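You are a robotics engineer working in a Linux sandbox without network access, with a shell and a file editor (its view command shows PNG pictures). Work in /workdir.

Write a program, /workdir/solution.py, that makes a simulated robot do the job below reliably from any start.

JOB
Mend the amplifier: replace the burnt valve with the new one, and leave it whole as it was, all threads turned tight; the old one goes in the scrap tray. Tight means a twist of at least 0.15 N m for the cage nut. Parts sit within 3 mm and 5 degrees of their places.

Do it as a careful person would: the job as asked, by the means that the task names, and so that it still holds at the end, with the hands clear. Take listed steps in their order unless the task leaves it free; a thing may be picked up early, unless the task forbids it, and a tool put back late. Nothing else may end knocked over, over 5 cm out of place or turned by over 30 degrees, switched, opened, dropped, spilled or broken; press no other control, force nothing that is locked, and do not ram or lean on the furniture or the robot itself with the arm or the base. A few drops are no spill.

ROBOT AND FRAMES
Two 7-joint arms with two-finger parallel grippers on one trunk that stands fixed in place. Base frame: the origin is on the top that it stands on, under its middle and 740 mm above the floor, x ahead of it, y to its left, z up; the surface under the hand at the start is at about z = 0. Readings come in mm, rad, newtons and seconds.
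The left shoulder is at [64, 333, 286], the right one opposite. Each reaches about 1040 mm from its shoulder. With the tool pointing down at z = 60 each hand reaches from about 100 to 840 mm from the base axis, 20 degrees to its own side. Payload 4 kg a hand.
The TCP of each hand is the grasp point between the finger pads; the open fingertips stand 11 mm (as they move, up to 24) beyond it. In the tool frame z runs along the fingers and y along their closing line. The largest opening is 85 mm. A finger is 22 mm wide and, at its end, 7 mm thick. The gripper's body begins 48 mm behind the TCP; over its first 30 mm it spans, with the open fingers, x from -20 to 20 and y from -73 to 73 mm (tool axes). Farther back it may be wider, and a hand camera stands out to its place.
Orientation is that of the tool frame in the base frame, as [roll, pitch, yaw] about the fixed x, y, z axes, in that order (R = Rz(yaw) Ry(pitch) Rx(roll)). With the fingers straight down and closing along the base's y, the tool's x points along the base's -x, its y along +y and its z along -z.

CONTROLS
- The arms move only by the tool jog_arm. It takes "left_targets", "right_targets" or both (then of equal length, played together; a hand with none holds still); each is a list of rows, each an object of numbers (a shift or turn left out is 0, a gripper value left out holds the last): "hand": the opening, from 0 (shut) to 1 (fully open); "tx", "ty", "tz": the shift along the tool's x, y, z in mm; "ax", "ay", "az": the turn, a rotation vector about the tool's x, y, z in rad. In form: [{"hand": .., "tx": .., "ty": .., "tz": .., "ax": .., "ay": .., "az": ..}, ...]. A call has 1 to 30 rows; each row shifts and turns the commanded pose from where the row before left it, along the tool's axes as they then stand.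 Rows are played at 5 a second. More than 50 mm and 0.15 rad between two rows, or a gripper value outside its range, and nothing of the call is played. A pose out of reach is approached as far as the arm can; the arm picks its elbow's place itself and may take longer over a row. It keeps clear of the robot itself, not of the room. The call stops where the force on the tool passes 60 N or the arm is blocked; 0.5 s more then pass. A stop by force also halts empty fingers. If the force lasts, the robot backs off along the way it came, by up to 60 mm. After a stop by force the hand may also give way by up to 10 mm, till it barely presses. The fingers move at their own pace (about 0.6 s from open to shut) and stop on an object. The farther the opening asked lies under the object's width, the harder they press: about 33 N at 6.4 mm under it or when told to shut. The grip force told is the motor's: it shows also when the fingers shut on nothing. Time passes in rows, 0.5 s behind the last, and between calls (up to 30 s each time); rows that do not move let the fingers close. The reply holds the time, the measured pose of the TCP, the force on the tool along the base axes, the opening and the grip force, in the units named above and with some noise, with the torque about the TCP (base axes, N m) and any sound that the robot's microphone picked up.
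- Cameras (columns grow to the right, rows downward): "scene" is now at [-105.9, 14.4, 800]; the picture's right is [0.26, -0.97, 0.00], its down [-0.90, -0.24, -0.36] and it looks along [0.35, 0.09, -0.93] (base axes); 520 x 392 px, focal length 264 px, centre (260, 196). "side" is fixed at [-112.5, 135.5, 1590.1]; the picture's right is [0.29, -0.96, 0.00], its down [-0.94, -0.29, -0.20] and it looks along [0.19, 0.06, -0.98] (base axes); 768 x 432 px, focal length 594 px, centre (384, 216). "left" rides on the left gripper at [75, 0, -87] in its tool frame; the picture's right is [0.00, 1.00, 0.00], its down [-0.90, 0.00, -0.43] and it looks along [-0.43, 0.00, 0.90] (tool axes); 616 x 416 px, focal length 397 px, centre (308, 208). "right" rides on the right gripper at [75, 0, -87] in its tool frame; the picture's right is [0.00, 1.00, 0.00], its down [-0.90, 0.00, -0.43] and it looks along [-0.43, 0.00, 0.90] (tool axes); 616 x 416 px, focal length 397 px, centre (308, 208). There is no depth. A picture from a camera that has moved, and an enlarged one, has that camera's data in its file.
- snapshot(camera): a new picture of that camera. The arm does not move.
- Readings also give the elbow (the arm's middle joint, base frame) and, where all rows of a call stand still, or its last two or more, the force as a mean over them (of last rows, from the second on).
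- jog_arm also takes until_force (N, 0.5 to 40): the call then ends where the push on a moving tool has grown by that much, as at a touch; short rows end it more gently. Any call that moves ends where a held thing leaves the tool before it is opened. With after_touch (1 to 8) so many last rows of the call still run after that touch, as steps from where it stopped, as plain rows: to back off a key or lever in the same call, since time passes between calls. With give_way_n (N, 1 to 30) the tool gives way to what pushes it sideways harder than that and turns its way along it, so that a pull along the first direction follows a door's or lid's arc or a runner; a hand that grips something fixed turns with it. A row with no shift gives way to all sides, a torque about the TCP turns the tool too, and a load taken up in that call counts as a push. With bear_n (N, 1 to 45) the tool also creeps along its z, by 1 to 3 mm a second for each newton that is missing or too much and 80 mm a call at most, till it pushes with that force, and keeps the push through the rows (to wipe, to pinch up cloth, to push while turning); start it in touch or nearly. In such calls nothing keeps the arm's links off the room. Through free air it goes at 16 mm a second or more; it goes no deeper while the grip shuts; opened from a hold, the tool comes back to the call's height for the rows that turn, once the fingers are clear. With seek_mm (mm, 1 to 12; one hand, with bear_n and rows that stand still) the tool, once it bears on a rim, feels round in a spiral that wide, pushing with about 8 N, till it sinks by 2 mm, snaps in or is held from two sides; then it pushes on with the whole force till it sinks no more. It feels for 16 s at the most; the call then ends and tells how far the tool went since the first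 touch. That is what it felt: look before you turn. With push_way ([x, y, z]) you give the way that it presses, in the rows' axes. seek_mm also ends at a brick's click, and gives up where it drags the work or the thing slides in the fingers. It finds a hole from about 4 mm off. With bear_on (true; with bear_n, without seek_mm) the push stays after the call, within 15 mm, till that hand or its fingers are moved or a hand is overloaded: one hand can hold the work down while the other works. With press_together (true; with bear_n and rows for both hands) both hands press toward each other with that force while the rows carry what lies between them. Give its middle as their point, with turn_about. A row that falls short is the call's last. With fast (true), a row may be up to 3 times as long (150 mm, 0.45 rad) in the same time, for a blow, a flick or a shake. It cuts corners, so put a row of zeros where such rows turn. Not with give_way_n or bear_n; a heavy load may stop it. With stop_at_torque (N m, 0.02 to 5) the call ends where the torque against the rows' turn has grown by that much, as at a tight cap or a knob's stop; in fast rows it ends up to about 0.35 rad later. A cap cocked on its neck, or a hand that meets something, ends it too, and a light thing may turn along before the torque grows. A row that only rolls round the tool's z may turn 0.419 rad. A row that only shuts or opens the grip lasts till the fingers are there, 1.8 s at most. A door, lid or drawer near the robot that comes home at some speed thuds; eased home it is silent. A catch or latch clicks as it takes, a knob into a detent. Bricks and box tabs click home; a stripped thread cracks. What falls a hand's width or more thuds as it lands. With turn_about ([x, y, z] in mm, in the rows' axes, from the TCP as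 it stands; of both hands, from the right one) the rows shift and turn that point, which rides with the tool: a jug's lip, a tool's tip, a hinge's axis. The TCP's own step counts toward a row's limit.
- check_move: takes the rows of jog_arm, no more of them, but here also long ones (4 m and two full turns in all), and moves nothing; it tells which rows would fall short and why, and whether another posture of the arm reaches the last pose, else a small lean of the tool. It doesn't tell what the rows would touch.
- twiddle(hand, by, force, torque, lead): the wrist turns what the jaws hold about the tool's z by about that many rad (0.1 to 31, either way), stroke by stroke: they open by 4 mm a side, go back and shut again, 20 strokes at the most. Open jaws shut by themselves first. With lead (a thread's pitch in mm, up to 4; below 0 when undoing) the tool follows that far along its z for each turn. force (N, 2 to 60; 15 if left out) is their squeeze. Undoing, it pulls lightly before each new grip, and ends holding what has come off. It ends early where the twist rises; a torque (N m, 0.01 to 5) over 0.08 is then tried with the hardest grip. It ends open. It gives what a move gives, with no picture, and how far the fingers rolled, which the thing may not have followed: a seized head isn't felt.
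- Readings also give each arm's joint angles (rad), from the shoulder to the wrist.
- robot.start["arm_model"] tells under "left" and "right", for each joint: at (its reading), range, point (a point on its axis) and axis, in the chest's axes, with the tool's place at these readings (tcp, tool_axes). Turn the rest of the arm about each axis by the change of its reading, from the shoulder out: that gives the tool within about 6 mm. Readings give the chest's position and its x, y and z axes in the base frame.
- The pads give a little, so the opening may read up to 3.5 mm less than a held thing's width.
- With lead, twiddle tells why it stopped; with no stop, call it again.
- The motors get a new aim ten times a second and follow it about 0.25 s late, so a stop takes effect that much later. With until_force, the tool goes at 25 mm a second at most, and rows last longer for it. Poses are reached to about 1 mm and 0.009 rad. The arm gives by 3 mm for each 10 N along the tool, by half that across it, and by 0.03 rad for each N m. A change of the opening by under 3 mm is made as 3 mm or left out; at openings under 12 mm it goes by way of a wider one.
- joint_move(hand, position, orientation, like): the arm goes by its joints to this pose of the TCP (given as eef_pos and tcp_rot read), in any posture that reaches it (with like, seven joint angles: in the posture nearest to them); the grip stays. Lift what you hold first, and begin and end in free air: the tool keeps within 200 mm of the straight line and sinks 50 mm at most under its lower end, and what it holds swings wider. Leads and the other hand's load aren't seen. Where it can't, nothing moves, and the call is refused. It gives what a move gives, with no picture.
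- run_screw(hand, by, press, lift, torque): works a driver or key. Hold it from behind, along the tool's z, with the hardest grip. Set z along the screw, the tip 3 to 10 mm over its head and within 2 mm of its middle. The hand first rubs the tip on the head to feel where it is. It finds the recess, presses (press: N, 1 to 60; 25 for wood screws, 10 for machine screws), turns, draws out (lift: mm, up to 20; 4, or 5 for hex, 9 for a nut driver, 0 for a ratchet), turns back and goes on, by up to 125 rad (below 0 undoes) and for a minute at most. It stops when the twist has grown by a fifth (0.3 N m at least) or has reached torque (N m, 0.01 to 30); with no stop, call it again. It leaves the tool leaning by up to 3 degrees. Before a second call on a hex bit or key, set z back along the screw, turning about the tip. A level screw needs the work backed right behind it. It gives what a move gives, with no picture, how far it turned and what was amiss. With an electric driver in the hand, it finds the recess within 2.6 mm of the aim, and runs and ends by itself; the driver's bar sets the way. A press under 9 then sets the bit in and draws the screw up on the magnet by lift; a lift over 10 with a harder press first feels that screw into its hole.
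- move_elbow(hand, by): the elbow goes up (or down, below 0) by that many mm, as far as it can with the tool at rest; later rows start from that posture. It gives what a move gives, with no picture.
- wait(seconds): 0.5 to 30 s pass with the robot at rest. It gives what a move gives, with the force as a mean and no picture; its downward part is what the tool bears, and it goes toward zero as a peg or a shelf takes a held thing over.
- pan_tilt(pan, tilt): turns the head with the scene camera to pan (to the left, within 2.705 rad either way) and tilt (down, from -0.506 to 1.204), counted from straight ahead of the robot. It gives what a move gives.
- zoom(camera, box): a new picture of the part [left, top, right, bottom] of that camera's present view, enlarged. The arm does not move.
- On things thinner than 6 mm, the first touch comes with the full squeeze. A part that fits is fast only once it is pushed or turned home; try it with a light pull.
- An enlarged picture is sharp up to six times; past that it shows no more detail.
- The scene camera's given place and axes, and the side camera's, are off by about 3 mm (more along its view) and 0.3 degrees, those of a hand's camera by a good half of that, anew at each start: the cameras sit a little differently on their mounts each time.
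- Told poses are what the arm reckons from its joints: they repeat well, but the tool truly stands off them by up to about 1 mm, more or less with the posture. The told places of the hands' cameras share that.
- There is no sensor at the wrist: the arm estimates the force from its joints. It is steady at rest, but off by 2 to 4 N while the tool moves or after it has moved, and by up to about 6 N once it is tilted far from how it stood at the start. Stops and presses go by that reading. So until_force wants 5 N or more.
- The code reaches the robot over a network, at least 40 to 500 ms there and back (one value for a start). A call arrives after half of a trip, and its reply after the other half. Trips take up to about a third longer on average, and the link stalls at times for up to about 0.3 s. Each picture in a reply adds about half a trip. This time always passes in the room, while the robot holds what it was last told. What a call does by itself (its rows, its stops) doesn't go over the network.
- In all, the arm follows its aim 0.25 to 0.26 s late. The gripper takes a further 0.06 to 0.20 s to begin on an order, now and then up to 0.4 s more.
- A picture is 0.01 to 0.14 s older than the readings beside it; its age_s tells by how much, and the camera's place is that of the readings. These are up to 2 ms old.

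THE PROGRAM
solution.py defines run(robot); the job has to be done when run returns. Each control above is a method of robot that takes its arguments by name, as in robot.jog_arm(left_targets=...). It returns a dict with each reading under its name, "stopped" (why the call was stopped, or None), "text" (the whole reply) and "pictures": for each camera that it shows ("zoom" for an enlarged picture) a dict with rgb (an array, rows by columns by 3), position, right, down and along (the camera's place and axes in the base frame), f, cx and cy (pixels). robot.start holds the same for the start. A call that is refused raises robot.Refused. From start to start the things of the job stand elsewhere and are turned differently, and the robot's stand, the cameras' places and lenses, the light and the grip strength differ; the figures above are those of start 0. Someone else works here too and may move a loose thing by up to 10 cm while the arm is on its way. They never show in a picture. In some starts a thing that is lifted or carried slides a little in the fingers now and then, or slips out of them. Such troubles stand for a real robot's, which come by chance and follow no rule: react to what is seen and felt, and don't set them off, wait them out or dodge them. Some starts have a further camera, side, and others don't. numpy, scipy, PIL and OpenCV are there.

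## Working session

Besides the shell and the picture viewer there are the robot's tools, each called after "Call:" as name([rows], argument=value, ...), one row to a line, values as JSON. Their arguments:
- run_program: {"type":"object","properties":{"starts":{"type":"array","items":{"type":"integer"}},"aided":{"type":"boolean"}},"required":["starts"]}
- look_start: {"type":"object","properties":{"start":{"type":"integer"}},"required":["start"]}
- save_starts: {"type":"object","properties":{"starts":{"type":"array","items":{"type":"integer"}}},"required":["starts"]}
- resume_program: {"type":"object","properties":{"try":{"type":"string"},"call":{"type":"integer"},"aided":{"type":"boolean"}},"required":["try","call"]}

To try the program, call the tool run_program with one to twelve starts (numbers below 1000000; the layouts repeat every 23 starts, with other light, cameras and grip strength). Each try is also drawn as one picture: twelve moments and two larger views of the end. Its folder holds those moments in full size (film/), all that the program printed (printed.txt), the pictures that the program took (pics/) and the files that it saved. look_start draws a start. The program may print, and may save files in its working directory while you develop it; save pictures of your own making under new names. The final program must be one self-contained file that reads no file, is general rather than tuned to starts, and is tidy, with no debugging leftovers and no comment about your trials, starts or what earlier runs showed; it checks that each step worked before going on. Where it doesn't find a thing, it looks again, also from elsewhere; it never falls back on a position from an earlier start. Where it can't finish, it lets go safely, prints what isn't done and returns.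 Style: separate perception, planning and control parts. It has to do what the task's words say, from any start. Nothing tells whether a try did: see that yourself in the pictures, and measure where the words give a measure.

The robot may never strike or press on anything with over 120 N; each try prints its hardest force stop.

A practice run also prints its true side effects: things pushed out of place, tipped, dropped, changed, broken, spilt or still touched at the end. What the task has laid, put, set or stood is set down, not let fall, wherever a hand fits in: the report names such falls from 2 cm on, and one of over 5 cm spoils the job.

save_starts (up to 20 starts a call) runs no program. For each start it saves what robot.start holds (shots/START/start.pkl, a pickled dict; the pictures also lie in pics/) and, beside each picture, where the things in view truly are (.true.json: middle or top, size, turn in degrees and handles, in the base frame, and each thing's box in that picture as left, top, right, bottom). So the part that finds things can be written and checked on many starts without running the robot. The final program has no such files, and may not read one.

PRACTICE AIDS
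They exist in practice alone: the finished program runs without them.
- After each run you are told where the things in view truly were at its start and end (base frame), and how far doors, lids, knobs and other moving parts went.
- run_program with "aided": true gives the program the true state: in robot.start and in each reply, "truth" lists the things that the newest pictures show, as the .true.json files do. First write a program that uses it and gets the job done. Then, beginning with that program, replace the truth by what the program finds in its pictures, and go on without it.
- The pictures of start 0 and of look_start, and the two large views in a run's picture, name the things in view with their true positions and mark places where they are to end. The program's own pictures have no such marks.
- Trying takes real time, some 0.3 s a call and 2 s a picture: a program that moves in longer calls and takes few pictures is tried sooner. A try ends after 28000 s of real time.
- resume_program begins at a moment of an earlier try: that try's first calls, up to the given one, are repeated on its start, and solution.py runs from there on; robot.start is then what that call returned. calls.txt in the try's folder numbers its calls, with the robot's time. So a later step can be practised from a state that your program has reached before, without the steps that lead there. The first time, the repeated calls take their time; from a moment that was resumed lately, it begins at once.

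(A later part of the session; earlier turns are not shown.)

```bash
cd /workdir/dev; cat src/b_perception.py
```

```text
# ======================================================================================================
# Perception
# ======================================================================================================

# Support is the share of a shape's edge samples that the picture confirms, and merit their number less the rest's.
Fit = namedtuple("Fit", "pose support merit")

TABLE_GREEN = np.array([112, 142, 105])
MAP_PITCH = 5.0
MAP_POINTS = np.stack(np.meshgrid(np.arange(-50, 700, MAP_PITCH), np.arange(-600, 450, MAP_PITCH),
                                  indexing="ij"), -1)


class View:
    """A picture with its camera; `mount` corrects the told place and axes of the camera."""

    def __init__(self, picture, mount=np.zeros(6)):
        axes = np.array([picture[key] for key in ("right", "down", "along")], float)
        self.picture = picture
        self.eye = np.asarray(picture["position"], float) + mount[:3] @ axes
        self.axes = Rotation.from_rotvec(mount[3:]).as_matrix() @ axes
        self.focal = picture["f"]
        self.centre = np.array([picture["cx"], picture["cy"]]) - 0.5
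        self.size = np.array(picture["rgb"].shape[1::-1])

    @cached_property
    def image(self):
        """The picture, smoothed, with its exposure and colour cast evened out by the table's green."""
        image = cv2.GaussianBlur(self.picture["rgb"].astype(np.float32), (0, 0), 0.7)
        table = image[is_table(image)]
        return image * np.float32(TABLE_GREEN / np.percentile(table, 70, axis=0)) if len(table) > 5000 else image

    @cached_property
    def edge_field(self):
        """Per pixel, the edge's doubled direction as a complex number whose size saturates at one."""
        smooth = cv2.GaussianBlur(self.image, (0, 0), 1.0)
        slope = (cv2.Sobel(smooth, cv2.CV_32F, 1, 0) + 1j * cv2.Sobel(smooth, cv2.CV_32F, 0, 1)) / 8
        return np.pad((slope ** 2).sum(-1) / ((np.abs(slope) ** 2).sum(-1) + 36), 1)

    def project(self, points):
        local = (points - self.eye) @ self.axes.T
        return self.centre + self.focal * local[..., :2] / np.maximum(local[..., 2:], 1.0)

    def shows(self, pixels):
        return ((pixels >= 2) & (pixels <= self.size - 3)).all(-1)

    def sample(self, pixels):
        places = np.float32(pixels).reshape(-1, pixels.shape[-2], 2)
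        return cv2.remap(self.image, places, None, cv2.INTER_LINEAR).reshape(*pixels.shape[:-1], 3)

    def colours(self, xy, z):
        """The colours seen at these points of a level plane."""
        return self.sample(self.project(np.insert(np.asarray(xy, float), 2, z, axis=-1)))

    def meets(self, pixel, z):
        """The point at height z that is seen at a pixel."""
        ray = np.append((pixel - self.centre) / self.focal, 1) @ self.axes
        return self.eye + ray * (z - self.eye[2]) / ray[2]

    def mm_per_pixel(self, pose):
        return float((pose[:3] - self.eye) @ self.axes[2]) / self.focal


def grid(radius, step):
    """Level shifts that fill a disc."""
    ticks = step * np.arange(-np.ceil(radius / step), np.ceil(radius / step) + 1)
    shifts = np.stack([*np.meshgrid(ticks, ticks), np.zeros((len(ticks), len(ticks)))], -1).reshape(-1, 3)
    return shifts[np.linalg.norm(shifts, axis=1) <= radius + step / 2]


def visible_edges(view, shape, pose):
    return np.vstack(shape((view.eye - pose[:3]) @ orientation(pose)))


def trace(view, edges, pose, shifts=np.zeros(3)):
    """Where the edge samples fall in the picture, and their normals there."""
    turn = orientation(pose).T
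    points = edges[:, :3] @ turn + pose[:3] + shifts
    pixels = view.project(points)
    along = view.project(points + edges[:, 3:] @ turn) - pixels
    along /= np.linalg.norm(along, axis=-1, keepdims=True) + 1e-9
    return pixels, along[..., ::-1] * [1, -1]


def edge_scores(view, shape, pose, shifts):
    pixels, normals = trace(view, visible_edges(view, shape, pose), pose, shifts[:, None])
    cells = np.clip(np.rint(pixels) + 1, 0, view.size + 1).astype(int)
    facing = (normals[..., 0] - 1j * normals[..., 1]) ** 2
    return (view.edge_field[cells[..., 1], cells[..., 0]] * facing).real.mean(1)


def candidates(view, shape, guess, shifts, turns=(0,), count=1, spacing=12):
    """The best few distinct poses among the shifts and turns of a guess."""
    scores = np.array([edge_scores(view, shape, guess + turn * np.eye(len(guess))[3], shifts) for turn in turns])
    for _ in range(count):
        turn, shift = np.unravel_index(scores.argmax(), scores.shape)
        if scores[turn, shift] > -1:
            yield guess + np.pad([*shifts[shift], turns[turn]], (0, len(guess) - 4))
        scores[:, np.linalg.norm(shifts - shifts[shift], axis=1) < spacing] = -1


def edge_offsets(view, pixels, normals, reach):
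    """For each sample, the way along its normal to the likeliest edge (NaN where there is none)."""
    ticks = np.arange(-reach - 1, reach + 1.1, 0.5)
    across = pixels[:, None] + ticks[:, None] * normals[:, None]
    beside = normals[:, None, ::-1] * [1, -1]
    profile = sum(view.sample(across + side * beside) for side in (-1, 0, 1)) / 3
    slope = np.linalg.norm(profile[:, 2:] - profile[:, :-2], axis=-1)
    before, middle, after = slope[:, :-2], slope[:, 1:-1], slope[:, 2:]
    peaks = (middle >= before) & (middle > after) & (middle > 6)
    merit = peaks * np.sqrt(middle) * np.exp(-(ticks[2:-2] / reach) ** 2)
    best = np.arange(len(pixels)), merit.argmax(1)
    bend = np.minimum(before[best] - 2 * middle[best] + after[best], -1e-6)
    offsets = ticks[2:-2][best[1]] + 0.25 * (before[best] - after[best]) / bend
    return np.where((merit[best] > 0) & view.shows(pixels), offsets, np.nan)


def refine(view, shape, start, spread):
    """Fit a shape to the picture's edges; `spread` tells how far each number of the pose may stray."""
    pose = np.array(start, float)
    stiffness = 1 / np.maximum(spread, 1e-3) ** 2
    for reach in (4, 3, 2, 2):
        edges = visible_edges(view, shape, pose)
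        pixels, normals = trace(view, edges, pose)
        offsets = edge_offsets(view, pixels, normals, reach)
        seen = np.isfinite(offsets)
        slopes = np.stack([10 * ((trace(view, edges, pose + nudge)[0] - pixels) * normals).sum(1)
                           for nudge in 0.1 * np.eye(len(pose))], 1)[seen]
        misses = offsets[seen]
        for _ in range(5):
            weighted = slopes.T / (1 + (3 * misses / reach) ** 2)
            change = np.linalg.solve(weighted @ slopes + np.diag(stiffness),
                                     weighted @ offsets[seen] + stiffness * (start - pose))
            misses = offsets[seen] - slopes @ change
        pose += change
    shown, confirmed = max(view.shows(pixels).sum(), 0.7 * len(pixels)), np.sum(np.abs(misses) < 1.2)
    return Fit(pose, confirmed / shown, 2 * confirmed - shown)


def locate(view, shape, guess, radius, swing=0.0, thorough=False):
    """The best fit within `radius` and `swing` of a guess."""
    step = max(2 * view.mm_per_pixel(guess) * (1.5 if swing > 30 and radius > 30 else 1), 0.5)
    extent = np.linalg.norm(visible_edges(view, shape, guess)[:, :2], axis=1).max()
    turn_step = np.degrees(1.5 * step / extent)
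    turns = turn_step * np.arange(-np.ceil(swing / turn_step), np.ceil(swing / turn_step) + 1)
    count, spacing = (4, 3) if thorough else (1 + int(radius // 30), 12)
    fits = [refine(view, shape, pose, [3, 3, 0, max(3, turn_step) if swing else 0])
            for pose in candidates(view, shape, guess, grid(radius, step), turns, count, spacing)]
    return max(fits, key=lambda fit: fit.support)


def locate_height(view, shape, guess, below, above):
    """The fit of a shape whose place is known but for its height."""
    shifts = np.arange(-below, above + 0.1, 0.5)[:, None] * [0, 0, 1]
    return refine(view, shape, next(candidates(view, shape, guess, shifts)), [1, 0.1, 3, 0.2])


def locate_held(view, thing, guess, yaw):
    """The fit of a held part. If it has slid at all, then down or, if that fits much better, also toward `yaw`."""
    below = 40 if thing.kind is VALVE else 12
    sunk = locate_height(view, thing.shape, guess, below, 4)
    if abs(sunk.pose[2] - guess[2]) < 2:
        return sunk
    ways, heights = np.linspace(-4.5, 4.5, 13), np.arange(-below, 4.1, 0.5)
    shifts = np.array([[*way * heading(yaw), z] for way, z in product(ways, heights)])
    slid = refine(view, thing.shape, next(candidates(view, thing.shape, guess, shifts)), [2, 2, 3, 1])
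    return slid if slid.support > max(sunk.support + 0.15, thing.kind.support) else sunk


def metal_bars(view, length):
    """Poses at which a level bar of about this length would look like a bright oblong patch in the picture."""
    bright = cv2.morphologyEx(np.uint8(is_metal(view.image)), cv2.MORPH_OPEN, np.ones((3, 3)))
    for outline in cv2.findContours(bright, cv2.RETR_EXTERNAL, cv2.CHAIN_APPROX_SIMPLE)[0]:
        middle, sides, angle = cv2.minAreaRect(outline)
        if max(sides) < 2 * min(sides) or not off_fingers(view, np.array(middle)):
            continue
        half = max(sides) / 2 * heading(angle + 90 * (sides[1] > sides[0]))
        for z in np.arange(15, view.eye[2] - 100, 15):
            first, second = (view.meets(np.add(middle, way), z) for way in (half, -half))
            if 0.8 < apart(first, second) / length < 1.15:
                yield np.append((first + second) / 2, bearing(first - second))


def recognise_tumbled(view, kind):
    """The best fit of a long part at any lean, and that lean. Its pose is as if it hung upright by its handle."""
    shape, length, leans = TUMBLES[kind]
    corners = np.array([*product((-0.5, 0.5), (-0.5, 0.5), [0])]) * kind.size - [0, 0, kind.middle]

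    def rating(fit):
        under_table = -(fit.pose[2] + corners @ orientation(fit.pose)[2]).min()
        return fit.merit - 3 * max(under_table - 4, 0)

    guesses = [guess for bar in metal_bars(view, length) for lean in leans
               for guess in candidates(view, shape, np.append(bar, lean), grid(14, 2.5), (-3, 0, 3))]
    guesses = sorted(guesses, key=lambda guess: -edge_scores(view, shape, guess, np.zeros((1, 3)))[0])[:30]
    for _ in range(5):
        fits = sorted((refine(view, shape, guess, [8, 8, 15, 6, 12, 12]) for guess in guesses), key=rating)
        guesses = [fit.pose for fit in fits[-8:]]
    best = fits[-1] if fits else Fit(np.zeros(6), 0, 0)
    return best._replace(pose=best.pose[:4] - [0, 0, kind.middle, 0]), tuple(best.pose[4:].tolist())


def check_valve_ends(view, fit):
    """The fit of a lying valve, confirmed or ruled out by its brown base and its bright top."""
    base, top = (np.median(view.colours(shifted(fit.pose, z - VALVE.middle)[:2] + grid(4, 2)[:, :2],
                                        fit.pose[2] + 26), axis=0) for z in (22, 79))
    bright = top.mean() > max(100, base.mean() + 15) and not is_table(top) and not is_orange(top)
    return fit._replace(support=fit.support + 0.1) if bright and hues(base)[0] > 0.03 else Fit(fit.pose, 0, -np.inf)


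def check_grey(view, shape, fit):
    """The fit of a nut or cap, ruled out if next to nothing inside its outline is grey."""
    outline = trace(view, visible_edges(view, shape, fit.pose), fit.pose)[0]
    middle = outline.mean(0)
    inside = view.sample(middle + np.array([0.35, 0.6, 0.8])[:, None, None] * (outline - middle))
    return fit if is_grey(inside).mean() > 0.12 else Fit(fit.pose, 0, -np.inf)


def check_barrel(view, fit):
    """The fit of a lying nut, ruled out unless its barrel is steely and shades round its axis but not along it."""
    axis, centre = np.append(heading(fit.pose[3]), 0), fit.pose[:3] + [0, 0, NUT.rest(90)]
    across = np.cross(axis, view.eye - centre)
    across /= np.linalg.norm(across)
    arc = NUT.rest(90) * heading(np.linspace(-55, 55, 12)) @ [np.cross(across, axis), across]
    barrel = view.sample(view.project(centre + arc + np.linspace(-4, 3.5, 6)[:, None, None] * axis))
    shade, (red, yellow) = np.log(barrel + 10).mean(-1), np.median(hues(barrel), axis=(1, 2))
    curved = shade.std() > max(3 * np.median(shade.std(0)), 0.06)
    steely = abs(red + 0.02) < 0.11 and abs(yellow - 0.14) < 0.11 and 65 < np.median(barrel) < 190
    return fit if curved and steely else Fit(fit.pose, 0, -np.inf)


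def recognise(view, kind, guess, radius, least=0.68):
    """The best fit of a part that may have fallen over, and its lean. A tumbled one needs the `least` support."""
    if not kind.round:
        upright = max((locate(view, kind.shape, np.array([*guess[:2], foot, guess[3]]), radius, 90)
                       for foot in (0, DECK)[:1 + (kind is CLAMP)]), key=lambda fit: fit.support)
        fit, lean = (upright, 0) if upright.support > 0.8 else recognise_tumbled(view, kind)
        return (fit, lean) if fit.support > max(upright.support, least) else (upright, 0)
    options = []
    for lean, shape in POSTURES[kind].items():
        foot = guess[2] if kind is not VALVE or guess[2] > 20 else 0 if lean else IN_STAND
        for yaw in (0, 90, 180, 270) if lean == 90 else (0,):
            fit = locate(view, shape, np.array([*guess[:2], foot, yaw]), radius, 45 * (lean == 90), thorough=True)
            if lean == 90 and kind is not CAP:
                fit = (check_barrel if kind is NUT else check_valve_ends)(view, fit)
            options.append((fit if kind is VALVE else check_grey(view, shape, fit), lean))
    return max(options, key=lambda option: option[0].merit)


def off_fingers(view, pixels):
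    """Whether pixels of the hand camera lie clear of the open fingers."""
    across, down = ((pixels - view.centre) / view.focal).T
    return (np.abs(across) < 0.28) | (down < 0.08)


def small_things(view, width):
    """The hand camera's pixels, off its border and the fingers, at which a thing this wide stands out."""
    size = width / view.mm_per_pixel(view.meets(view.centre, 0))
    image = np.uint8(np.minimum(view.image, 255))
    contrast = cv2.GaussianBlur(view.image - cv2.medianBlur(image, 1 + 2 * int(1.5 * size)), (0, 0), size / 4)
    contrast = np.linalg.norm(contrast, axis=-1)
    pixels = np.argwhere((contrast == ndimage.maximum_filter(contrast, int(size))) & (contrast > 15))[:, ::-1]
    return pixels[view.shows(pixels - 0.7 * size) & view.shows(pixels + 0.7 * size) & off_fingers(view, pixels)]


def likeliest(view, kind, places, radius):
    """Those few of the places at which a picture most nearly shows a part, corrected by its fit."""
    def openness(place):
        around = view.colours(place[:2] + (radius + 12) * heading(np.arange(0, 360, 15)), place[2])
        return np.mean(is_table(around) | is_orange(around))

    def shines(place):
        colours = view.colours(place[:2] + grid(radius, 1.5)[:, :2], place[2] + 12)
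        return np.mean((colours.mean(-1) > 100) & ~is_table(colours) & ~is_orange(colours)) > 0.04

    rated = []
    places = [place for place in places if shines(place) and (place[2] or openness(place) > 0.15)]
    for place in sorted(places, key=openness, reverse=True)[:20]:
        fit = recognise(view, kind, place, radius)[0]
        if fit.support > 0.5:
            rated.append((fit.support + 0.3 * openness(place), np.array([*fit.pose[:2], *place[2:]])))
    return [place for _, place in sorted(rated, key=lambda entry: -entry[0])[:4]]


def hues(colours):
    """Logarithms of red over green and of green over blue."""
    logs = np.log(colours + 10)
    return logs[..., 0] - logs[..., 1], logs[..., 1] - logs[..., 2]


def is_table(colours):
    red, yellow = hues(colours)
    return (red < -0.02) & (yellow - red > 0.2)


def is_orange(colours):
    red, yellow = hues(colours)
    return (red > 0.2) & (yellow > 0.4) & (red + yellow > 0.9) & (colours[..., 0] > 110)


def is_wood(colours):
    red, yellow = hues(colours)
    return (red > 0.05) & (red < 0.4) & (red + yellow > 0.33) & (yellow < 0.65) & (colours.mean(-1) > 90)


def is_metal(colours):
    red, yellow = hues(colours)
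    return (colours.mean(-1) > 82) & (np.abs(red + 0.03) < 0.1) & (np.abs(yellow - red - 0.18) < 0.1)


def is_grey(colours):
    red, yellow = hues(colours)
    return (np.abs(red) < 0.13) & (yellow > -0.05) & (yellow < 0.27) & ~is_table(colours)


def is_dark(colours):
    return (colours[..., 1] < 75) & ~is_table(colours) & ~is_orange(colours)


def free_table(view):
    """Map of the bare table top."""
    return ndimage.binary_opening(is_table(view.colours(MAP_POINTS, 0)), iterations=2)


def find_by_colour(view, kind, has_colour, z, swing):
    """Look all over the table for a big thing that shows this colour at height z."""
    free = free_table(view)
    if not free.any():
        return None
    corners = cv2.convexHull(np.argwhere(free)[:, ::-1].astype(np.int32))
    table = cv2.fillConvexPoly(np.zeros(free.shape, np.uint8), corners, 1) > 0
    matches = has_colour(view.colours(MAP_POINTS, z)) & table & (MAP_POINTS[..., 0] > -20)
    share = ndimage.uniform_filter(matches.astype(float), int(kind.size[1] / MAP_PITCH))
    fits = []
    while len(fits) < 4 and share.max() > 0.25:
        centre = MAP_POINTS[np.unravel_index(share.argmax(), share.shape)]
        fits.append(locate(view, kind.shape, np.array([*centre, 0, 90]), 0.35 * kind.size[0], swing))
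        share[np.linalg.norm(MAP_POINTS - centre, axis=-1) < kind.size[1]] = 0
    best = max(fits, key=lambda fit: fit.support, default=None)
    return best.pose if best and best.support >= 0.7 else None


def find_burnt_side(view, amplifier):
    """The offset of the burnt valve's socket. Its top is an even milky white; a sound one's mirrors."""
    evenness = {}
    for side in (-SOCKET, SOCKET):
        centre = shifted(amplifier, side, z=VALVE.home + 75.5)[:3]
        spots = view.project(centre) + grid(11, 1)[:, :2] / view.mm_per_pixel(centre)
        brightness = np.log(view.sample(spots).mean(-1) + 10)
        evenness[side] = np.percentile(brightness, 15) - brightness.std()
    burnt, sound = sorted(evenness, key=evenness.get, reverse=True)
    return burnt if evenness[burnt] - evenness[sound] > 0.1 else None


def tray_floor(view, tray):
    """The colours on the tray's floor."""
    spots = np.stack(np.meshgrid(np.arange(-64, 65, 4), np.arange(-44, 45, 4)), -1).reshape(-1, 2)
    return view.colours(tray[:2] + spots @ about_z(tray[3])[:2, :2].T, 15)


def calibrate(sightings, places):
    """The hand camera's mount and the nuts' places, from sightings (picture, nut's index, pixel)."""
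    def misfit(guess):
        mount, nuts = guess[:6], np.column_stack([guess[7:].reshape(-1, 2), np.full(len(places), guess[6])])
        misses = [View(picture, mount).project(nuts[index] + [0, 0, NUT.home + 15]) - pixel
                  for picture, index, pixel in sightings]
        return np.concatenate([np.ravel(misses) / 0.4, guess[:7] / scale[:7]])

    scale = np.concatenate([[1.7, 1.7, 3.5, 0.003, 0.003, 0.003, 0.5], np.ones(2 * len(places))])
    best = least_squares(misfit, np.append(np.zeros(7), places), x_scale=scale, loss="soft_l1", f_scale=2).x
    return best[:6], best[7:].reshape(-1, 2)
```

```bash
cd /workdir/dev; cat src/c_planning.py; cat src/z_dev.py; cat tests/slip.py tests/lost.py
```

```text
# ======================================================================================================
# Planning
# ======================================================================================================

RIGHT_SHOULDER = np.array([64.0, -333.0, 286.0])
LEFT_SHOULDER = np.array([64.0, 333.0, 286.0])
WRIST = 310.0               # from the TCP back to the wrist joint
CAMERA = np.array([75.0, 0.0, -87.0])   # in the tool's frame
FULL_OPENING = 85.0
FINGERTIP = 24.0            # how far the nearly shut fingers reach beyond the TCP
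CRUISE = 250.0              # at this height the fingertips pass over everything
SHELF_X, SHELF_Z = 320.0, 315.0     # farther out than this, the TCP stays that low: a shelf hangs there
OFF_WALL = 110.0            # so far from the wall, the open hand clears it at any yaw
STROKE = 3.2                # rad that the hand turns a nut with one grip
LEAST_TILT, GREATEST_TILT = -45, 65     # beyond these, the hand would touch the table
ROOMY = 12.0                # with less clearance than this, the hand feels its way
SHALLOW = 8.0               # how much less deeply the toppled cage may be gripped, if its handle lies on something
ASKEW_WIDTH = 21.0          # about how wide a nut or cap is that is held at any odd angle

Box = namedtuple("Box", "pose size")

# A way to pick a thing up. Set down with the hand at `tilt_after`, the thing has the lean `lean_after`.
Grasp = namedtuple("Grasp", "yaw tilt width opening gap tilt_after lean_after merit")


def attitude(yaw, tilt=0.0, roll=0.0):
    """Tool axes: fingers down, the camera toward `yaw`, the fingers then tipped that way by `tilt`."""
    cos, sin = heading(tilt)
    return about_z(yaw) @ [[cos, 0, sin], [0, -1, 0], [sin, 0, -cos]] @ about_z(roll)


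def within_reach(tcp, angles):
    wrist = tcp - WRIST * attitude(*angles)[:, 2]
    return 249 < np.linalg.norm(wrist - RIGHT_SHOULDER) < 700


def greatest_yaw(place):
    """How far the camera may swing round a place before it nears the left shoulder."""
    return bearing(LEFT_SHOULDER[:2] - place[:2]) - 42 if apart(LEFT_SHOULDER, place) < 210 else 175.0


def stroke_range(place):
    return greatest_yaw(place) - np.degrees(STROKE), greatest_yaw(place)


def home_pose(amplifier, kind, offset):
    return shifted(amplifier, offset, z=kind.home)


def working_yaw(kind, home, tilt=0.0):
    """The hand's yaw at a part's place in the amplifier. A tilted hand turns its camera off the studs."""
    if tilt:
        return home[3] - 35
    return min(home[3], greatest_yaw(home)) if kind in (NUT, CAP) else home[3]


def wall_of(free):
    """The x of the wall behind the far edge of the table."""
    return MAP_POINTS[free.sum(1) > 30, 0, 0].max() + 5


def surroundings(free):
    """The trunk, the feet of the arms, and the wall."""
    feet = [Box(np.array([*shoulder[:2], 0, 0]), (85, 85, 340)) for shoulder in (RIGHT_SHOULDER, LEFT_SHOULDER)]
    return [Box(np.zeros(4), (110, 110, 800)), *feet, Box(np.array([wall_of(free) + 100, 0, 0, 0]), (200, 2000, 800))]


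def amplifier_boxes(amplifier, closed):
    """The deck, the capacitors, the transformers, the studs, and the cage or what stands under it."""
    inside = [(226, 68, 176), (69, 9, 200)] if closed else [(152, 34, 165)]
    return ([Box(shifted(amplifier, y=-43), (260, 184, 55)), Box(shifted(amplifier, y=-101), (55, 19, 105))]
            + [Box(shifted(amplifier, offset, -97), (68, 66, 122)) for offset in (-80, 80)]
            + [Box(shifted(amplifier, offset), (6, 6, 191)) for offset in (-STUD, STUD)]
            + [Box(amplifier, size) for size in inside])


def boxes_of(thing):
    length, width, height = thing.kind.size
    if thing.kind is TRAY:
        return ([Box(shifted(thing.pose, x=side * (length / 2 - 2)), (4, width, height)) for side in (-1, 1)]
                + [Box(shifted(thing.pose, y=side * (width / 2 - 2)), (length, 4, height)) for side in (-1, 1)])
    return [Box(thing.pose, thing.kind.size)]


def top_of(box):
    return box.pose[2] + box.size[2]


def distance_to(box, points):
    """From points to a box that stands on the table."""
    local = (points - [*box.pose[:2], 0]) @ about_z(box.pose[3])
    limits = [box.size[0] / 2, box.size[1] / 2, top_of(box)]
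    return np.linalg.norm(np.maximum(np.abs(local) - limits, 0), axis=-1)


def level_gap(box, places, kind):
    """The level gap between a box and a part at these places, its length lying along y."""
    length, width, _ = kind.size
    spine = [np.insert(places + [0, y], 2, 0, axis=-1) for y in np.linspace(-0.5, 0.5, 7) * (length - width)]
    return distance_to(box, np.array(spine)).min(0) - width / 2


def broad(boxes):
    return [box for box in boxes if min(box.size[:2]) > 40]


def level_under(place, boxes):
    """The height of the table or of the highest box at a place."""
    return max([0] + [top_of(box) for box in boxes if distance_to(box, place[:3] * [1, 1, 0]) == 0])


def clear_sight(point, eye, boxes):
    return all(distance_to(box, np.linspace(point, eye, 16)).min() > 0 for box in boxes)


def resting_places(view, pixel, boxes):
    """Where a small thing seen at a pixel may lie: on the table, or on top of a broad box."""
    places = []
    for z in {0} | {top_of(box) for box in broad(boxes) if top_of(box) < view.eye[2] - 80}:
        place = view.meets(pixel, z + 10)
        if level_under(place, boxes) == z and clear_sight(place + [0, 0, 10], view.eye, broad(boxes)):
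            places.append(np.array([*place[:2], z, 0]))
    return places


def clearance(tcp, angles, opening, boxes):
    """The least gap between the hand, taken as a set of balls, and the boxes."""
    half = opening / 2
    finger = [(x, half + y, z, radius) for x in (-6, 6) for y, z, radius in ((3, 19, 5), (6, 7, 7), (6, -10, 8))]
    linkage = [(0, half + 12, -30, 14), (0, half / 2 + 36, -50, 14), (0, 59, -72, 14), (0, 20, -60, 20),
               (0, 22, -88, 21), (18, 18, -116, 14), (-18, 18, -116, 14), (62, 34, -156, 19)]
    body = [(-42, 0, -97, 17), (-42, 0, -112, 17), (81, 0, -100, 21), (58, 0, -115, 12), (62, 0, -156, 19)]
    wrist = [(0, 0, -z, 38 if z < 250 else 50) for z in np.arange(135, WRIST + 1, 25)]
    balls = np.vstack([np.multiply(finger + linkage, [1, side, 1, 1]) for side in (-1, 1)] + [body, wrist])
    centres = tcp + balls[:, :3] @ attitude(*angles).T
    return min((distance_to(box, centres) - balls[:, 3]).min() for box in boxes)


def by_ends(thing, yaw):
    """Whether the hand at this yaw would pinch a long part's handle by its ends."""
    return not thing.kind.round and abs(heading(yaw - thing.pose[3])[0]) < 0.5


def grasp_point(thing, yaw, tilt):
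    """The TCP's place. On a low thing, the fingertips' lower corner stays just off the ground."""
    kind, along = thing.kind, attitude(yaw, tilt)[:, 2]
    if not kind.round:
        deeper = 6 if kind is CAGE and by_ends(thing, yaw) else 0
        return thing.pose[:3] + thing.middle - (kind.grip - kind.middle - deeper) * along
    if not thing.lean and (not tilt or kind is VALVE):
        return thing.pose[:3] + [0, 0, kind.grip]
    sine = heading(tilt)[1]
    return thing.pose[:3] + [*6 * sine * heading(yaw), 1.5 + 11 * abs(sine)] - FINGERTIP * along


def grasp_opening(thing, tcp, angles, width, boxes):
    """The usual opening if there is room for it, else a narrow one; and the hand's clearance with it."""
    narrow = width + 10 + width // 35 * 2.5
    for opening in (narrow if thing.lean and thing.kind.round else max(thing.kind.opening, narrow), narrow):
        gap = clearance(tcp, angles, opening, boxes)
        if gap > ROOMY:
            break
    return opening, gap


def in_sight(thing, tcp, angles, boxes):
    target = thing.pose[:3] + (thing.middle if thing.tumbled else [0, 0, 20])
    return clear_sight(target, tcp + attitude(*angles) @ CAMERA, boxes)


def grasp_choices(thing):
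    """Yaws and tilts of the hand, each with the thing's lean away from that yaw (None if held askew)."""
    kind, yaw = thing.kind, thing.pose[3]
    tilts = (0, 12, 30, 45, 60, -12, -30, LEAST_TILT)
    if thing.toppled:       # pinched lightly by the handle's ends, it swings upright as it is lifted
        return [(yaw + turn, tilt, tilt) for turn in (-90, 90) for tilt in (0, -12, 12)]
    if not kind.round:
        pitch, roll = thing.lean or (0, 0)
        across = [(yaw, -pitch, -pitch), (yaw + 180, pitch, pitch)]
        ends = [(yaw + 90, roll, roll), (yaw - 90, -roll, -roll)]
        if not thing.lean:
            return [(way, tilt, 0) for way, _, _ in across + ends for tilt in (0, -15, 15)]
        return across * (abs(roll) <= max(abs(pitch), 10)) + ends * (abs(pitch) <= max(abs(roll), 10))
    if kind is VALVE and thing.lean:
        return [(yaw, 0, -90), (yaw + 180, 0, 90), (yaw + 180, GREATEST_TILT, 90)]
    if kind is VALVE:
        return [(yaw, tilt, 0) for yaw in range(0, 166, 15) for tilt in (0, -6, -12, -18, -24)]
    if thing.lean == 90:
        return [(yaw + turn, tilt, {0: -90, 180: 90}.get(turn)) for turn in range(0, 360, 30) for tilt in tilts]
    return [(yaw, tilt, thing.lean * (1 if tilt > 0 else -1)) for yaw in range(0, 360, 15) for tilt in tilts]


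def turning(kind, tilt, lean):
    """The hand's tilt at which a thing gripped in this way is most nearly upright, and its lean then."""
    greatest = 0 if kind is VALVE else GREATEST_TILT
    options = [(0, 90)] if lean is None else [(tilt - lean + after, abs(after)) for after in (0, 90, -90, 180, -180)]
    return next(option for option in options if LEAST_TILT <= option[0] <= greatest)


def grasps(thing, boxes, failed=()):
    """The ways to pick a loose thing up, the best first: clear of its neighbours, and setting it upright."""
    kind, found = thing.kind, []
    middle_yaw = bearing(thing.pose[:2] - RIGHT_SHOULDER[:2]) + 90
    for yaw, tilt, lean in grasp_choices(thing):
        yaw = nearest_angle(yaw, middle_yaw, 360)
        width = ASKEW_WIDTH if lean is None else kind.handle if by_ends(thing, yaw) else kind.width
        tcp = grasp_point(thing, yaw, tilt)
        opening, gap = grasp_opening(thing, tcp, (yaw, tilt), width, boxes)
        if gap < -3 - SHALLOW * thing.toppled or abs(yaw - middle_yaw) > 165 or not within_reach(tcp, (yaw, tilt)):
            continue
        tilt_after, lean_after = turning(kind, tilt, lean)
        merit = (min(gap, ROOMY) + 5 * min(gap - 4, 0) - 0.03 * abs(yaw - 90) - 0.1 * abs(tilt_after)
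                 - 5 * (abs(tilt) > 5) - 6 * by_ends(thing, yaw) - lean_after / 5
                 - 3 * (lean is None) * abs(heading(2 * (yaw - thing.pose[3]))[1])
                 - 15 * sum(abs(yaw - other.yaw) < 25 and abs(tilt - other.tilt) < 15 for other in failed))
        found.append(Grasp(yaw, tilt, width, opening, gap, tilt_after, lean_after, merit))
    return sorted(found, key=lambda grasp: -grasp.merit)


def placings(thing, grasp, boxes):
    """Yaws at which the hand can set a thing down at its spot for a better grasp, each with the thing then."""
    turn = nearest_angle(thing.pose[3] - grasp.yaw, 0, 360)
    if thing.lean != 90 and thing.kind.round:
        turn = 180 * (grasp.tilt_after < grasp.tilt)
    rated = []
    for yaw in range(0, 181, 15) if thing.kind.round else (0, 180) if by_ends(thing, grasp.yaw) else (90,):
        after = replace(thing, pose=np.array([*thing.spot[:3], yaw + turn]), lean=grasp.lean_after)
        tcp, angles = grasp_point(after, yaw, grasp.tilt_after), (yaw, grasp.tilt_after)
        gap, sequels = clearance(tcp, angles, grasp.width + 12, boxes), grasps(after, boxes)
        if gap > 0 and sequels and sequels[0].lean_after < max(after.lean, 90) and within_reach(tcp, angles):
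            merit = min(gap, 20) + sequels[0].merit - 0.03 * abs(yaw - 90) - 0.01 * abs(yaw - grasp.yaw)
            rated.append((merit, yaw, after))
    return [entry[1:] for entry in sorted(rated, key=lambda entry: -entry[0])]


def parking_poses(kind, free, boxes):
    """Places on the bare table, handy for the right arm, with room for the part and the hand, the best first."""
    wish = {CAGE: (485, -30), CLAMP: (400, -330)}.get(kind, (430, -220))
    length, width, height = kind.size
    room = MAP_PITCH * ndimage.distance_transform_edt(np.pad(free, 1))[1:-1, 1:-1]
    room = ndimage.minimum_filter1d(room, 1 + int((length - width) / MAP_PITCH), axis=1) - width / 2
    lack = np.maximum(55 - room, 0)
    for box in boxes:
        gap = level_gap(box, MAP_POINTS, kind)
        lack += np.maximum((90 if max(height, box.size[2]) > 60 else 42) - gap, 0)
        room = np.minimum(room, gap)
    reach = np.linalg.norm(MAP_POINTS - RIGHT_SHOULDER[:2], axis=-1)
    ahead = MAP_POINTS[..., 0]
    usable = (room > 18) & (reach > 270) & (reach < 600) & (ahead > 150) & (ahead <= wall_of(free) - OFF_WALL)
    cost = np.where(usable, np.linalg.norm(MAP_POINTS - wish, axis=-1) + 8 * lack, np.inf)
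    poses = []
    while len(poses) < 10 and cost.min() < np.inf:
        poses.append(np.array([*MAP_POINTS[np.unravel_index(cost.argmin(), cost.shape)], 0, 90]))
        cost[np.linalg.norm(MAP_POINTS - poses[-1][:2], axis=-1) < 70] = np.inf
    return poses


def route(start, goal, height):
    """Positions from start to goal by way of a height, which is given up under the shelf."""
    def raised(point):
        return [*point[:2], height if point[0] <= SHELF_X else min(height, SHELF_Z)]

    points = [raised(start), raised(goal), list(goal)]
    outer = max(start, goal, key=lambda point: point[0])
    if height > SHELF_Z and outer[0] > SHELF_X:
        points.insert(1, [SHELF_X, outer[1], height])
    return points


def low_route(start, goal, kind, hang, boxes):
    """Positions from start to goal on which a part, its foot `hang` under the TCP, just clears the boxes."""
    places = np.linspace(start[:2], goal[:2], 2 + int(apart(start, goal) / 30))
    foot = np.full(len(places), 40.0)
    for box in (box for box in boxes if top_of(box) < CRUISE):
        under_part = level_gap(box, places, kind) < (30 if kind.round else 45)
        under_hand = distance_to(box, np.insert(places, 2, 0, axis=1)) < 130
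        foot = np.max([foot, under_part * (top_of(box) + 14), under_hand * (top_of(box) - hang - 25)], axis=0)
    spacings = np.linalg.norm(places[:, None] - places, axis=-1)
    heights = hang + (foot - 1.5 * np.maximum(spacings - 31, 0)).max(1)
    return np.column_stack([places, np.where(places[:, 0] > SHELF_X, np.minimum(heights, SHELF_Z), heights)])


def extra_height(thing, x):
    """How much higher than other parts the cage is looked at, as it may be perched on the amplifier."""
    return 70 * (thing.kind is CAGE and x <= SHELF_X)


def viewpoints(thing, free, boxes):
    """Poses close over a thing in which the open hand is clear and its camera sees the thing, the best first.

    A lying part is looked at along its axis, which shows its ends, and the toppled cage from over its body.
    """
    place, lowest = thing.pose[:3], 170 if thing.tumbled else 90
    if thing.toppled:
        place, lowest = place - orientation([*thing.pose, *thing.lean])[:, 2] * [80, 80, 0], 220
    along = nearest_angle(thing.pose[3], 90)
    yaws = [along, along + 180] * (thing.lean == 90) + [90, 20, 160, 250] if thing.kind.round else [along]
    rated = []
    for rank, yaw in enumerate(yaws + [along - 90, along + 90] * (not thing.kind.round)):
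        highest = SHELF_Z + extra_height(thing, place[0]) - thing.pose[2] - thing.kind.grip
        for rise in np.arange(min(lowest, highest - 1) if thing.tumbled else lowest, highest, 40):
            tcp = np.minimum(place + [0, 0, thing.kind.grip + rise], [wall_of(free) - OFF_WALL, np.inf, np.inf])
            if (within_reach(tcp, [yaw]) and clearance(tcp, [yaw], FULL_OPENING, boxes) > ROOMY
                    and in_sight(thing, tcp, [yaw], boxes)):
                rated.append((rise + 25 * rank, np.append(tcp, yaw)))
                break
    return [pose for _, pose in sorted(rated, key=lambda entry: entry[0])]


def search_stations(thing, free):
    """Poses of the hand from which to look for a thing, the nearest to its last known place first."""
    x, y = np.clip(thing.pose[:2], [150, -400], [500, 230])
    x = max(x, 280) if y < -200 else x
    places = [(280, -380), (470, -330), (190, -150), (470, -110), (190, 50), (450, 110), (200, 250)]
    stations = ([[x, y + 25, 290, 90], [min(x + 25, 480), y, 290, 20]]
                + [[*place, 300, 90] for place in sorted(places, key=lambda place: apart(place, thing.pose))]
                + [[x, y, 290, min(170, greatest_yaw(np.array([x, y])))]])
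    return [[min(x, wall_of(free) - OFF_WALL), y, z + extra_height(thing, x), yaw] for x, y, z, yaw in stations]


def tray_path(spot, yaw):
    """Waypoints that bring a held valve over a spot in the tray, and nearly lay it down there."""
    stages = ((70, 240, 25, 0), (45, 200, 55, 15), (18, 95, 55, 15), (18, 42, 55, 15))
    return np.array([[*(spot - back * heading(yaw)), z, yaw, tilt, roll] for back, z, tilt, roll in stages])


def tray_paths(tray, boxes):
    """The ways in which the hand can lay the valve in the tray, the best first."""
    rated = []
    for yaw in range(100, 226, 5):
        for along in (0, -12, 12, -24, 24):
            path = tray_path(shifted(tray, along)[:2], yaw)
            tcp, angles = path[-1, :3] + [0, 0, 8], path[-1, 3:]
            gap = clearance(tcp, angles, VALVE.opening, boxes)
            if within_reach(tcp, angles) and gap > -5 and abs(along) + 45 * abs(heading(yaw - tray[3])[0]) < 56:
                rated.append((min(gap, 25) - 0.1 * abs(yaw - 160) - 0.15 * abs(along), path))
    return [path for _, path in sorted(rated, key=lambda entry: -entry[0])]


def probing_offsets(pitch):
    """Where to try for a hole: twice at its reckoned place, then on two rings round that."""
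    rings = [pitch * heading(np.arange(0, 360, 60)), 2 * pitch * heading(np.arange(0, 360, 30))]
    return np.vstack([np.zeros((2, 2))] + rings)




# ---------------- development logging ----------------
import builtins, json, functools, traceback
np.set_printoptions(precision=1, suppress=True, linewidth=220)
_log = open('log.txt', 'w'); _state = dict(truth=[], n=0, job=None, clock=0, depth=0)
def log(*a): builtins.print(*a, file=_log, flush=True)
def _near(name, X):
    c = [t for t in _state['truth'] if name in t['name'] and 'centre' in t]
    if not c: return None
    t = min(c, key=lambda t: np.linalg.norm(np.array([*t['centre'][:2], t['foot_top_z'][0]])-X[:3]))
    return np.array([*t['centre'][:2], t['foot_top_z'][0]])-X[:3], t['tilt']
class _Robot:
    def __init__(s, r): s.r = r; s.start = r.start; s.Refused = r.Refused; s.n = 0
    def __getattr__(s, name):
        def f(**k):
            s.n += 1
            try: r = getattr(s.r, name)(**k)
            except s.Refused as e: log('  REFUSED', name, e); raise
            if 'truth' in r: _state['truth'] = r['truth']
            if 'right_eef_pos' in r and name != 'check_move':
                _state['clock'] = r['clock']; g = lambda k: np.array(r['right_'+k])
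                extra = [l for l in r['text'].split('\n') if not l.startswith(('left_', 'right_', 'chest', 'head', 'clock', 'stopped')) and 'joints allow' not in l]
                log(f"  #{s.n} [{r['clock']}] {name} {len(k.get('right_targets', []))}{[x for x in k if 'targets' not in x] or ''} p={g('eef_pos')} F={g('ft_force')} Mz={g('moment')[2]} w={g('gripper_width')} g={g('finger_force')} q={g('joint angles')}", (r['stopped'] or '')[:110], extra or '')
            elif name == 'check_move': log(f'  #{s.n} check_move', {k: v for k, v in r.items() if 'short' in k}, r['text'][:200].replace('\n', ' | '))
            else:
                _state['n'] += 1; log(f'  #{s.n} {name}', k, 'pic', _state['n'])
                p = list(r['pictures'].values())[0]; d = {k: np.asarray(v).tolist() for k, v in p.items() if k != 'rgb'}; j = _state['job']
                d.update(truth=r.get('truth', []), mount=j.mount.tolist(), tcp=j.arm.position.tolist(), R=j.arm.axes.tolist(), width=j.arm.width, amp=None if j.amplifier is None else j.amplifier.tolist())
                from PIL import Image
                Image.fromarray(p['rgb']).save(f"s{_state['n']:03d}.png"); json.dump(d, open(f"s{_state['n']:03d}.json", 'w'))
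            return r
        return f
def _fmt(x):
    if isinstance(x, Thing): return f'<{x.kind.name} {x.pose} lean={x.lean}>'
    if isinstance(x, Grasp): return 'Grasp'+str(np.array(x, float))
    if isinstance(x, Kind): return x.name
    if isinstance(x, View): return 'view'
    if isinstance(x, Fit): return f'{x.pose} s={x.support:.2f}'
    if callable(x): return getattr(x, '__name__', 'f')
    if isinstance(x, (tuple, list)): return '('+', '.join(_fmt(y) for y in x)+')'
    if isinstance(x, float): return f'{x:.2f}'
    return str(x)
_NAMES = dict(nut_shape='cage nut', cap_shape='clamp cap', clamp_shape='valve clamp', cage_shape='valve cage', valve_shape='new valve', tray_shape='scrap tray')
def _wrap_fit(f):
    def g(view, shape, guess, *a):
        r = f(view, shape, guess, *a); t = _near(_NAMES.get(shape.__name__, '??'), r.pose)
        log(f"FIT {f.__name__} pic{_state['n']} {shape.__name__} {_fmt(a[:2])} d={r.pose-guess} -> {_fmt(r)}", f'truth-fit={t[0]} tilt {t[1]}' if t else ''); return r
    return g
_locate, _recognise = locate, recognise
locate, locate_height = _wrap_fit(locate), _wrap_fit(locate_height)
_locate_held = locate_held
def locate_held(view, thing, guess, yaw):
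    r = _locate_held(view, thing, guess, yaw); t = _near(_NAMES.get(thing.shape.__name__, '??'), r.pose)
    log(f"HELD {thing.kind.name} d={r.pose-guess} -> {_fmt(r)}", f'truth-fit={t[0]} tilt {t[1]}' if t else ''); return r
def recognise(view, kind, guess, radius, **k):
    global locate
    keep, locate = locate, _locate
    try: r = _recognise(view, kind, guess, radius, **k)
    finally: locate = keep
    t = _near({CLAMP: 'valve clamp', CAGE: 'valve cage', VALVE: ' valve'}.get(kind, kind.name), r[0].pose)
    if r[0].support > 0.6 or view.mm_per_pixel(guess) < 0.7: log(f"REC pic{_state['n']} {kind.name} -> {_fmt(r[0])} m={r[0].merit:.0f} lean={r[1]}", f'truth-fit={t[0]} tilt {t[1]}' if t else '')
    return r
def _wrap(name, f):
    @functools.wraps(f)
    def g(*a, **k):
        args = a[1:] if isinstance(a[0], Job) else a[:1]
        log(f"CALL {name} {_fmt(args)[:150]}")
        try: r = f(*a, **k)
        except Exception as e: log('RAISE', name, type(e).__name__, e); raise
        j = _state['job']
        if r is not None or j.held: log(f'RET {name}', _fmt(r)[:150] if r is not None else '', f'held={j.held_pose()} lever={j.lever}' if j.held else '')
        return r
    return g
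for _n in 'take_off park gather put_back put_in scrap_burnt_valve measure_amplifier find sightings identify reach_for set_right note_drop choose_spot pick_up set_down take_hold enter press push_home touch_top screw_down go_over_tray lay_in_tray check_home withdraw unscrew pull_out check_hold'.split():
    if hasattr(Job, _n): setattr(Job, _n, _wrap(_n, getattr(Job, _n)))
for _n in 'find_burnt_side'.split(): globals()[_n] = _wrap(_n, globals()[_n])
_init = Job.__init__
def _job_init(s, robot): _state['job'] = s; _init(s, robot)
Job.__init__ = _job_init
_run = run
def run(robot):
    try: _run(_Robot(robot))
    except Exception: log(traceback.format_exc()); raise
    j = _state['job']; log('END', _state['clock'], 'mount', j.mount[:3], np.degrees(j.mount[3:])*10, 'amp', j.amplifier)


# ---------------- development test: open the fingers during a carry, as a stand-in for a slip ----------------
PLAN = PLAN_PLACEHOLDER
_jog = Arm.jog
_slip = dict(rng=None, done=set())
def _jog_with_drop(arm, rows, **options):
    job = _state['job']
    if _slip['rng'] is None:
        _slip['rng'] = np.random.default_rng(SEED + int(abs(arm.robot.start['right_eef_pos'][1]) * 10 + arm.robot.start['pictures']['scene']['f'] * 100))
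    rng = _slip['rng']
    if job.held and arm.held_width and not options and len(rows) >= 10:
        thing = job.held
        key = (id(thing), _slip.get('phase'))
        if key not in _slip['done']:
            _slip['done'].add(key)
            if rng.random() < PLAN.get((thing.kind.name, _slip.get('phase')), 0):
                k = int(rng.integers(1, min(12, len(rows) - 4)))
                rows = [dict(r) for r in rows[:k + 3]]
                rows[k]['hand'] = (arm.width + 14) / 85
                arm.call('jog_arm', right_targets=rows)
                arm.call('jog_arm', right_targets=[{'hand': 0}])
                arm.call('wait', seconds=1.0)
                arm.reset_aim(); arm.held_width = None
                log('TEST drop', thing.kind.name, _slip.get('phase'), 'row', k, 'at', arm.position, arm.sounds[-2:])
                raise Dropped
    return _jog(arm, rows, **options)
Arm.jog = _jog_with_drop
def _phase(name, phase):
    f = getattr(Job, name)
    def g(*a, **k):
        _slip['phase'] = phase
        return f(*a, **k)
    setattr(Job, name, g)
_phase('take_off', 'off'); _phase('put_in', 'in'); _phase('scrap_burnt_valve', 'off')


# test: now and then a turning stroke is cut short with the message that the held thing has left the tool
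_call = Arm.call
def _test_call(arm, control, **k):
    rng = _state.setdefault('rng', np.random.default_rng(int(arm.robot.start['pictures']['scene']['f'] * 100)))
    rows = k.get('right_targets', [])
    if control == 'jog_arm' and len(rows) == 9 and set(rows[0]) == {'hand'} and rng.random() < 0.04:
        n = int(rng.integers(2, 9)); log('TEST cut', n, rows[0], rows[1])
        _call(arm, control, **{**k, 'right_targets': rows[:n]})
        arm.reply = {**arm.reply, 'stopped': f'stopped in row {n} (right hand): the held thing left the tool; the commanded pose is now the measured one'}
        return arm.reply['stopped']
    return _call(arm, control, **k)
Arm.call = _test_call
```

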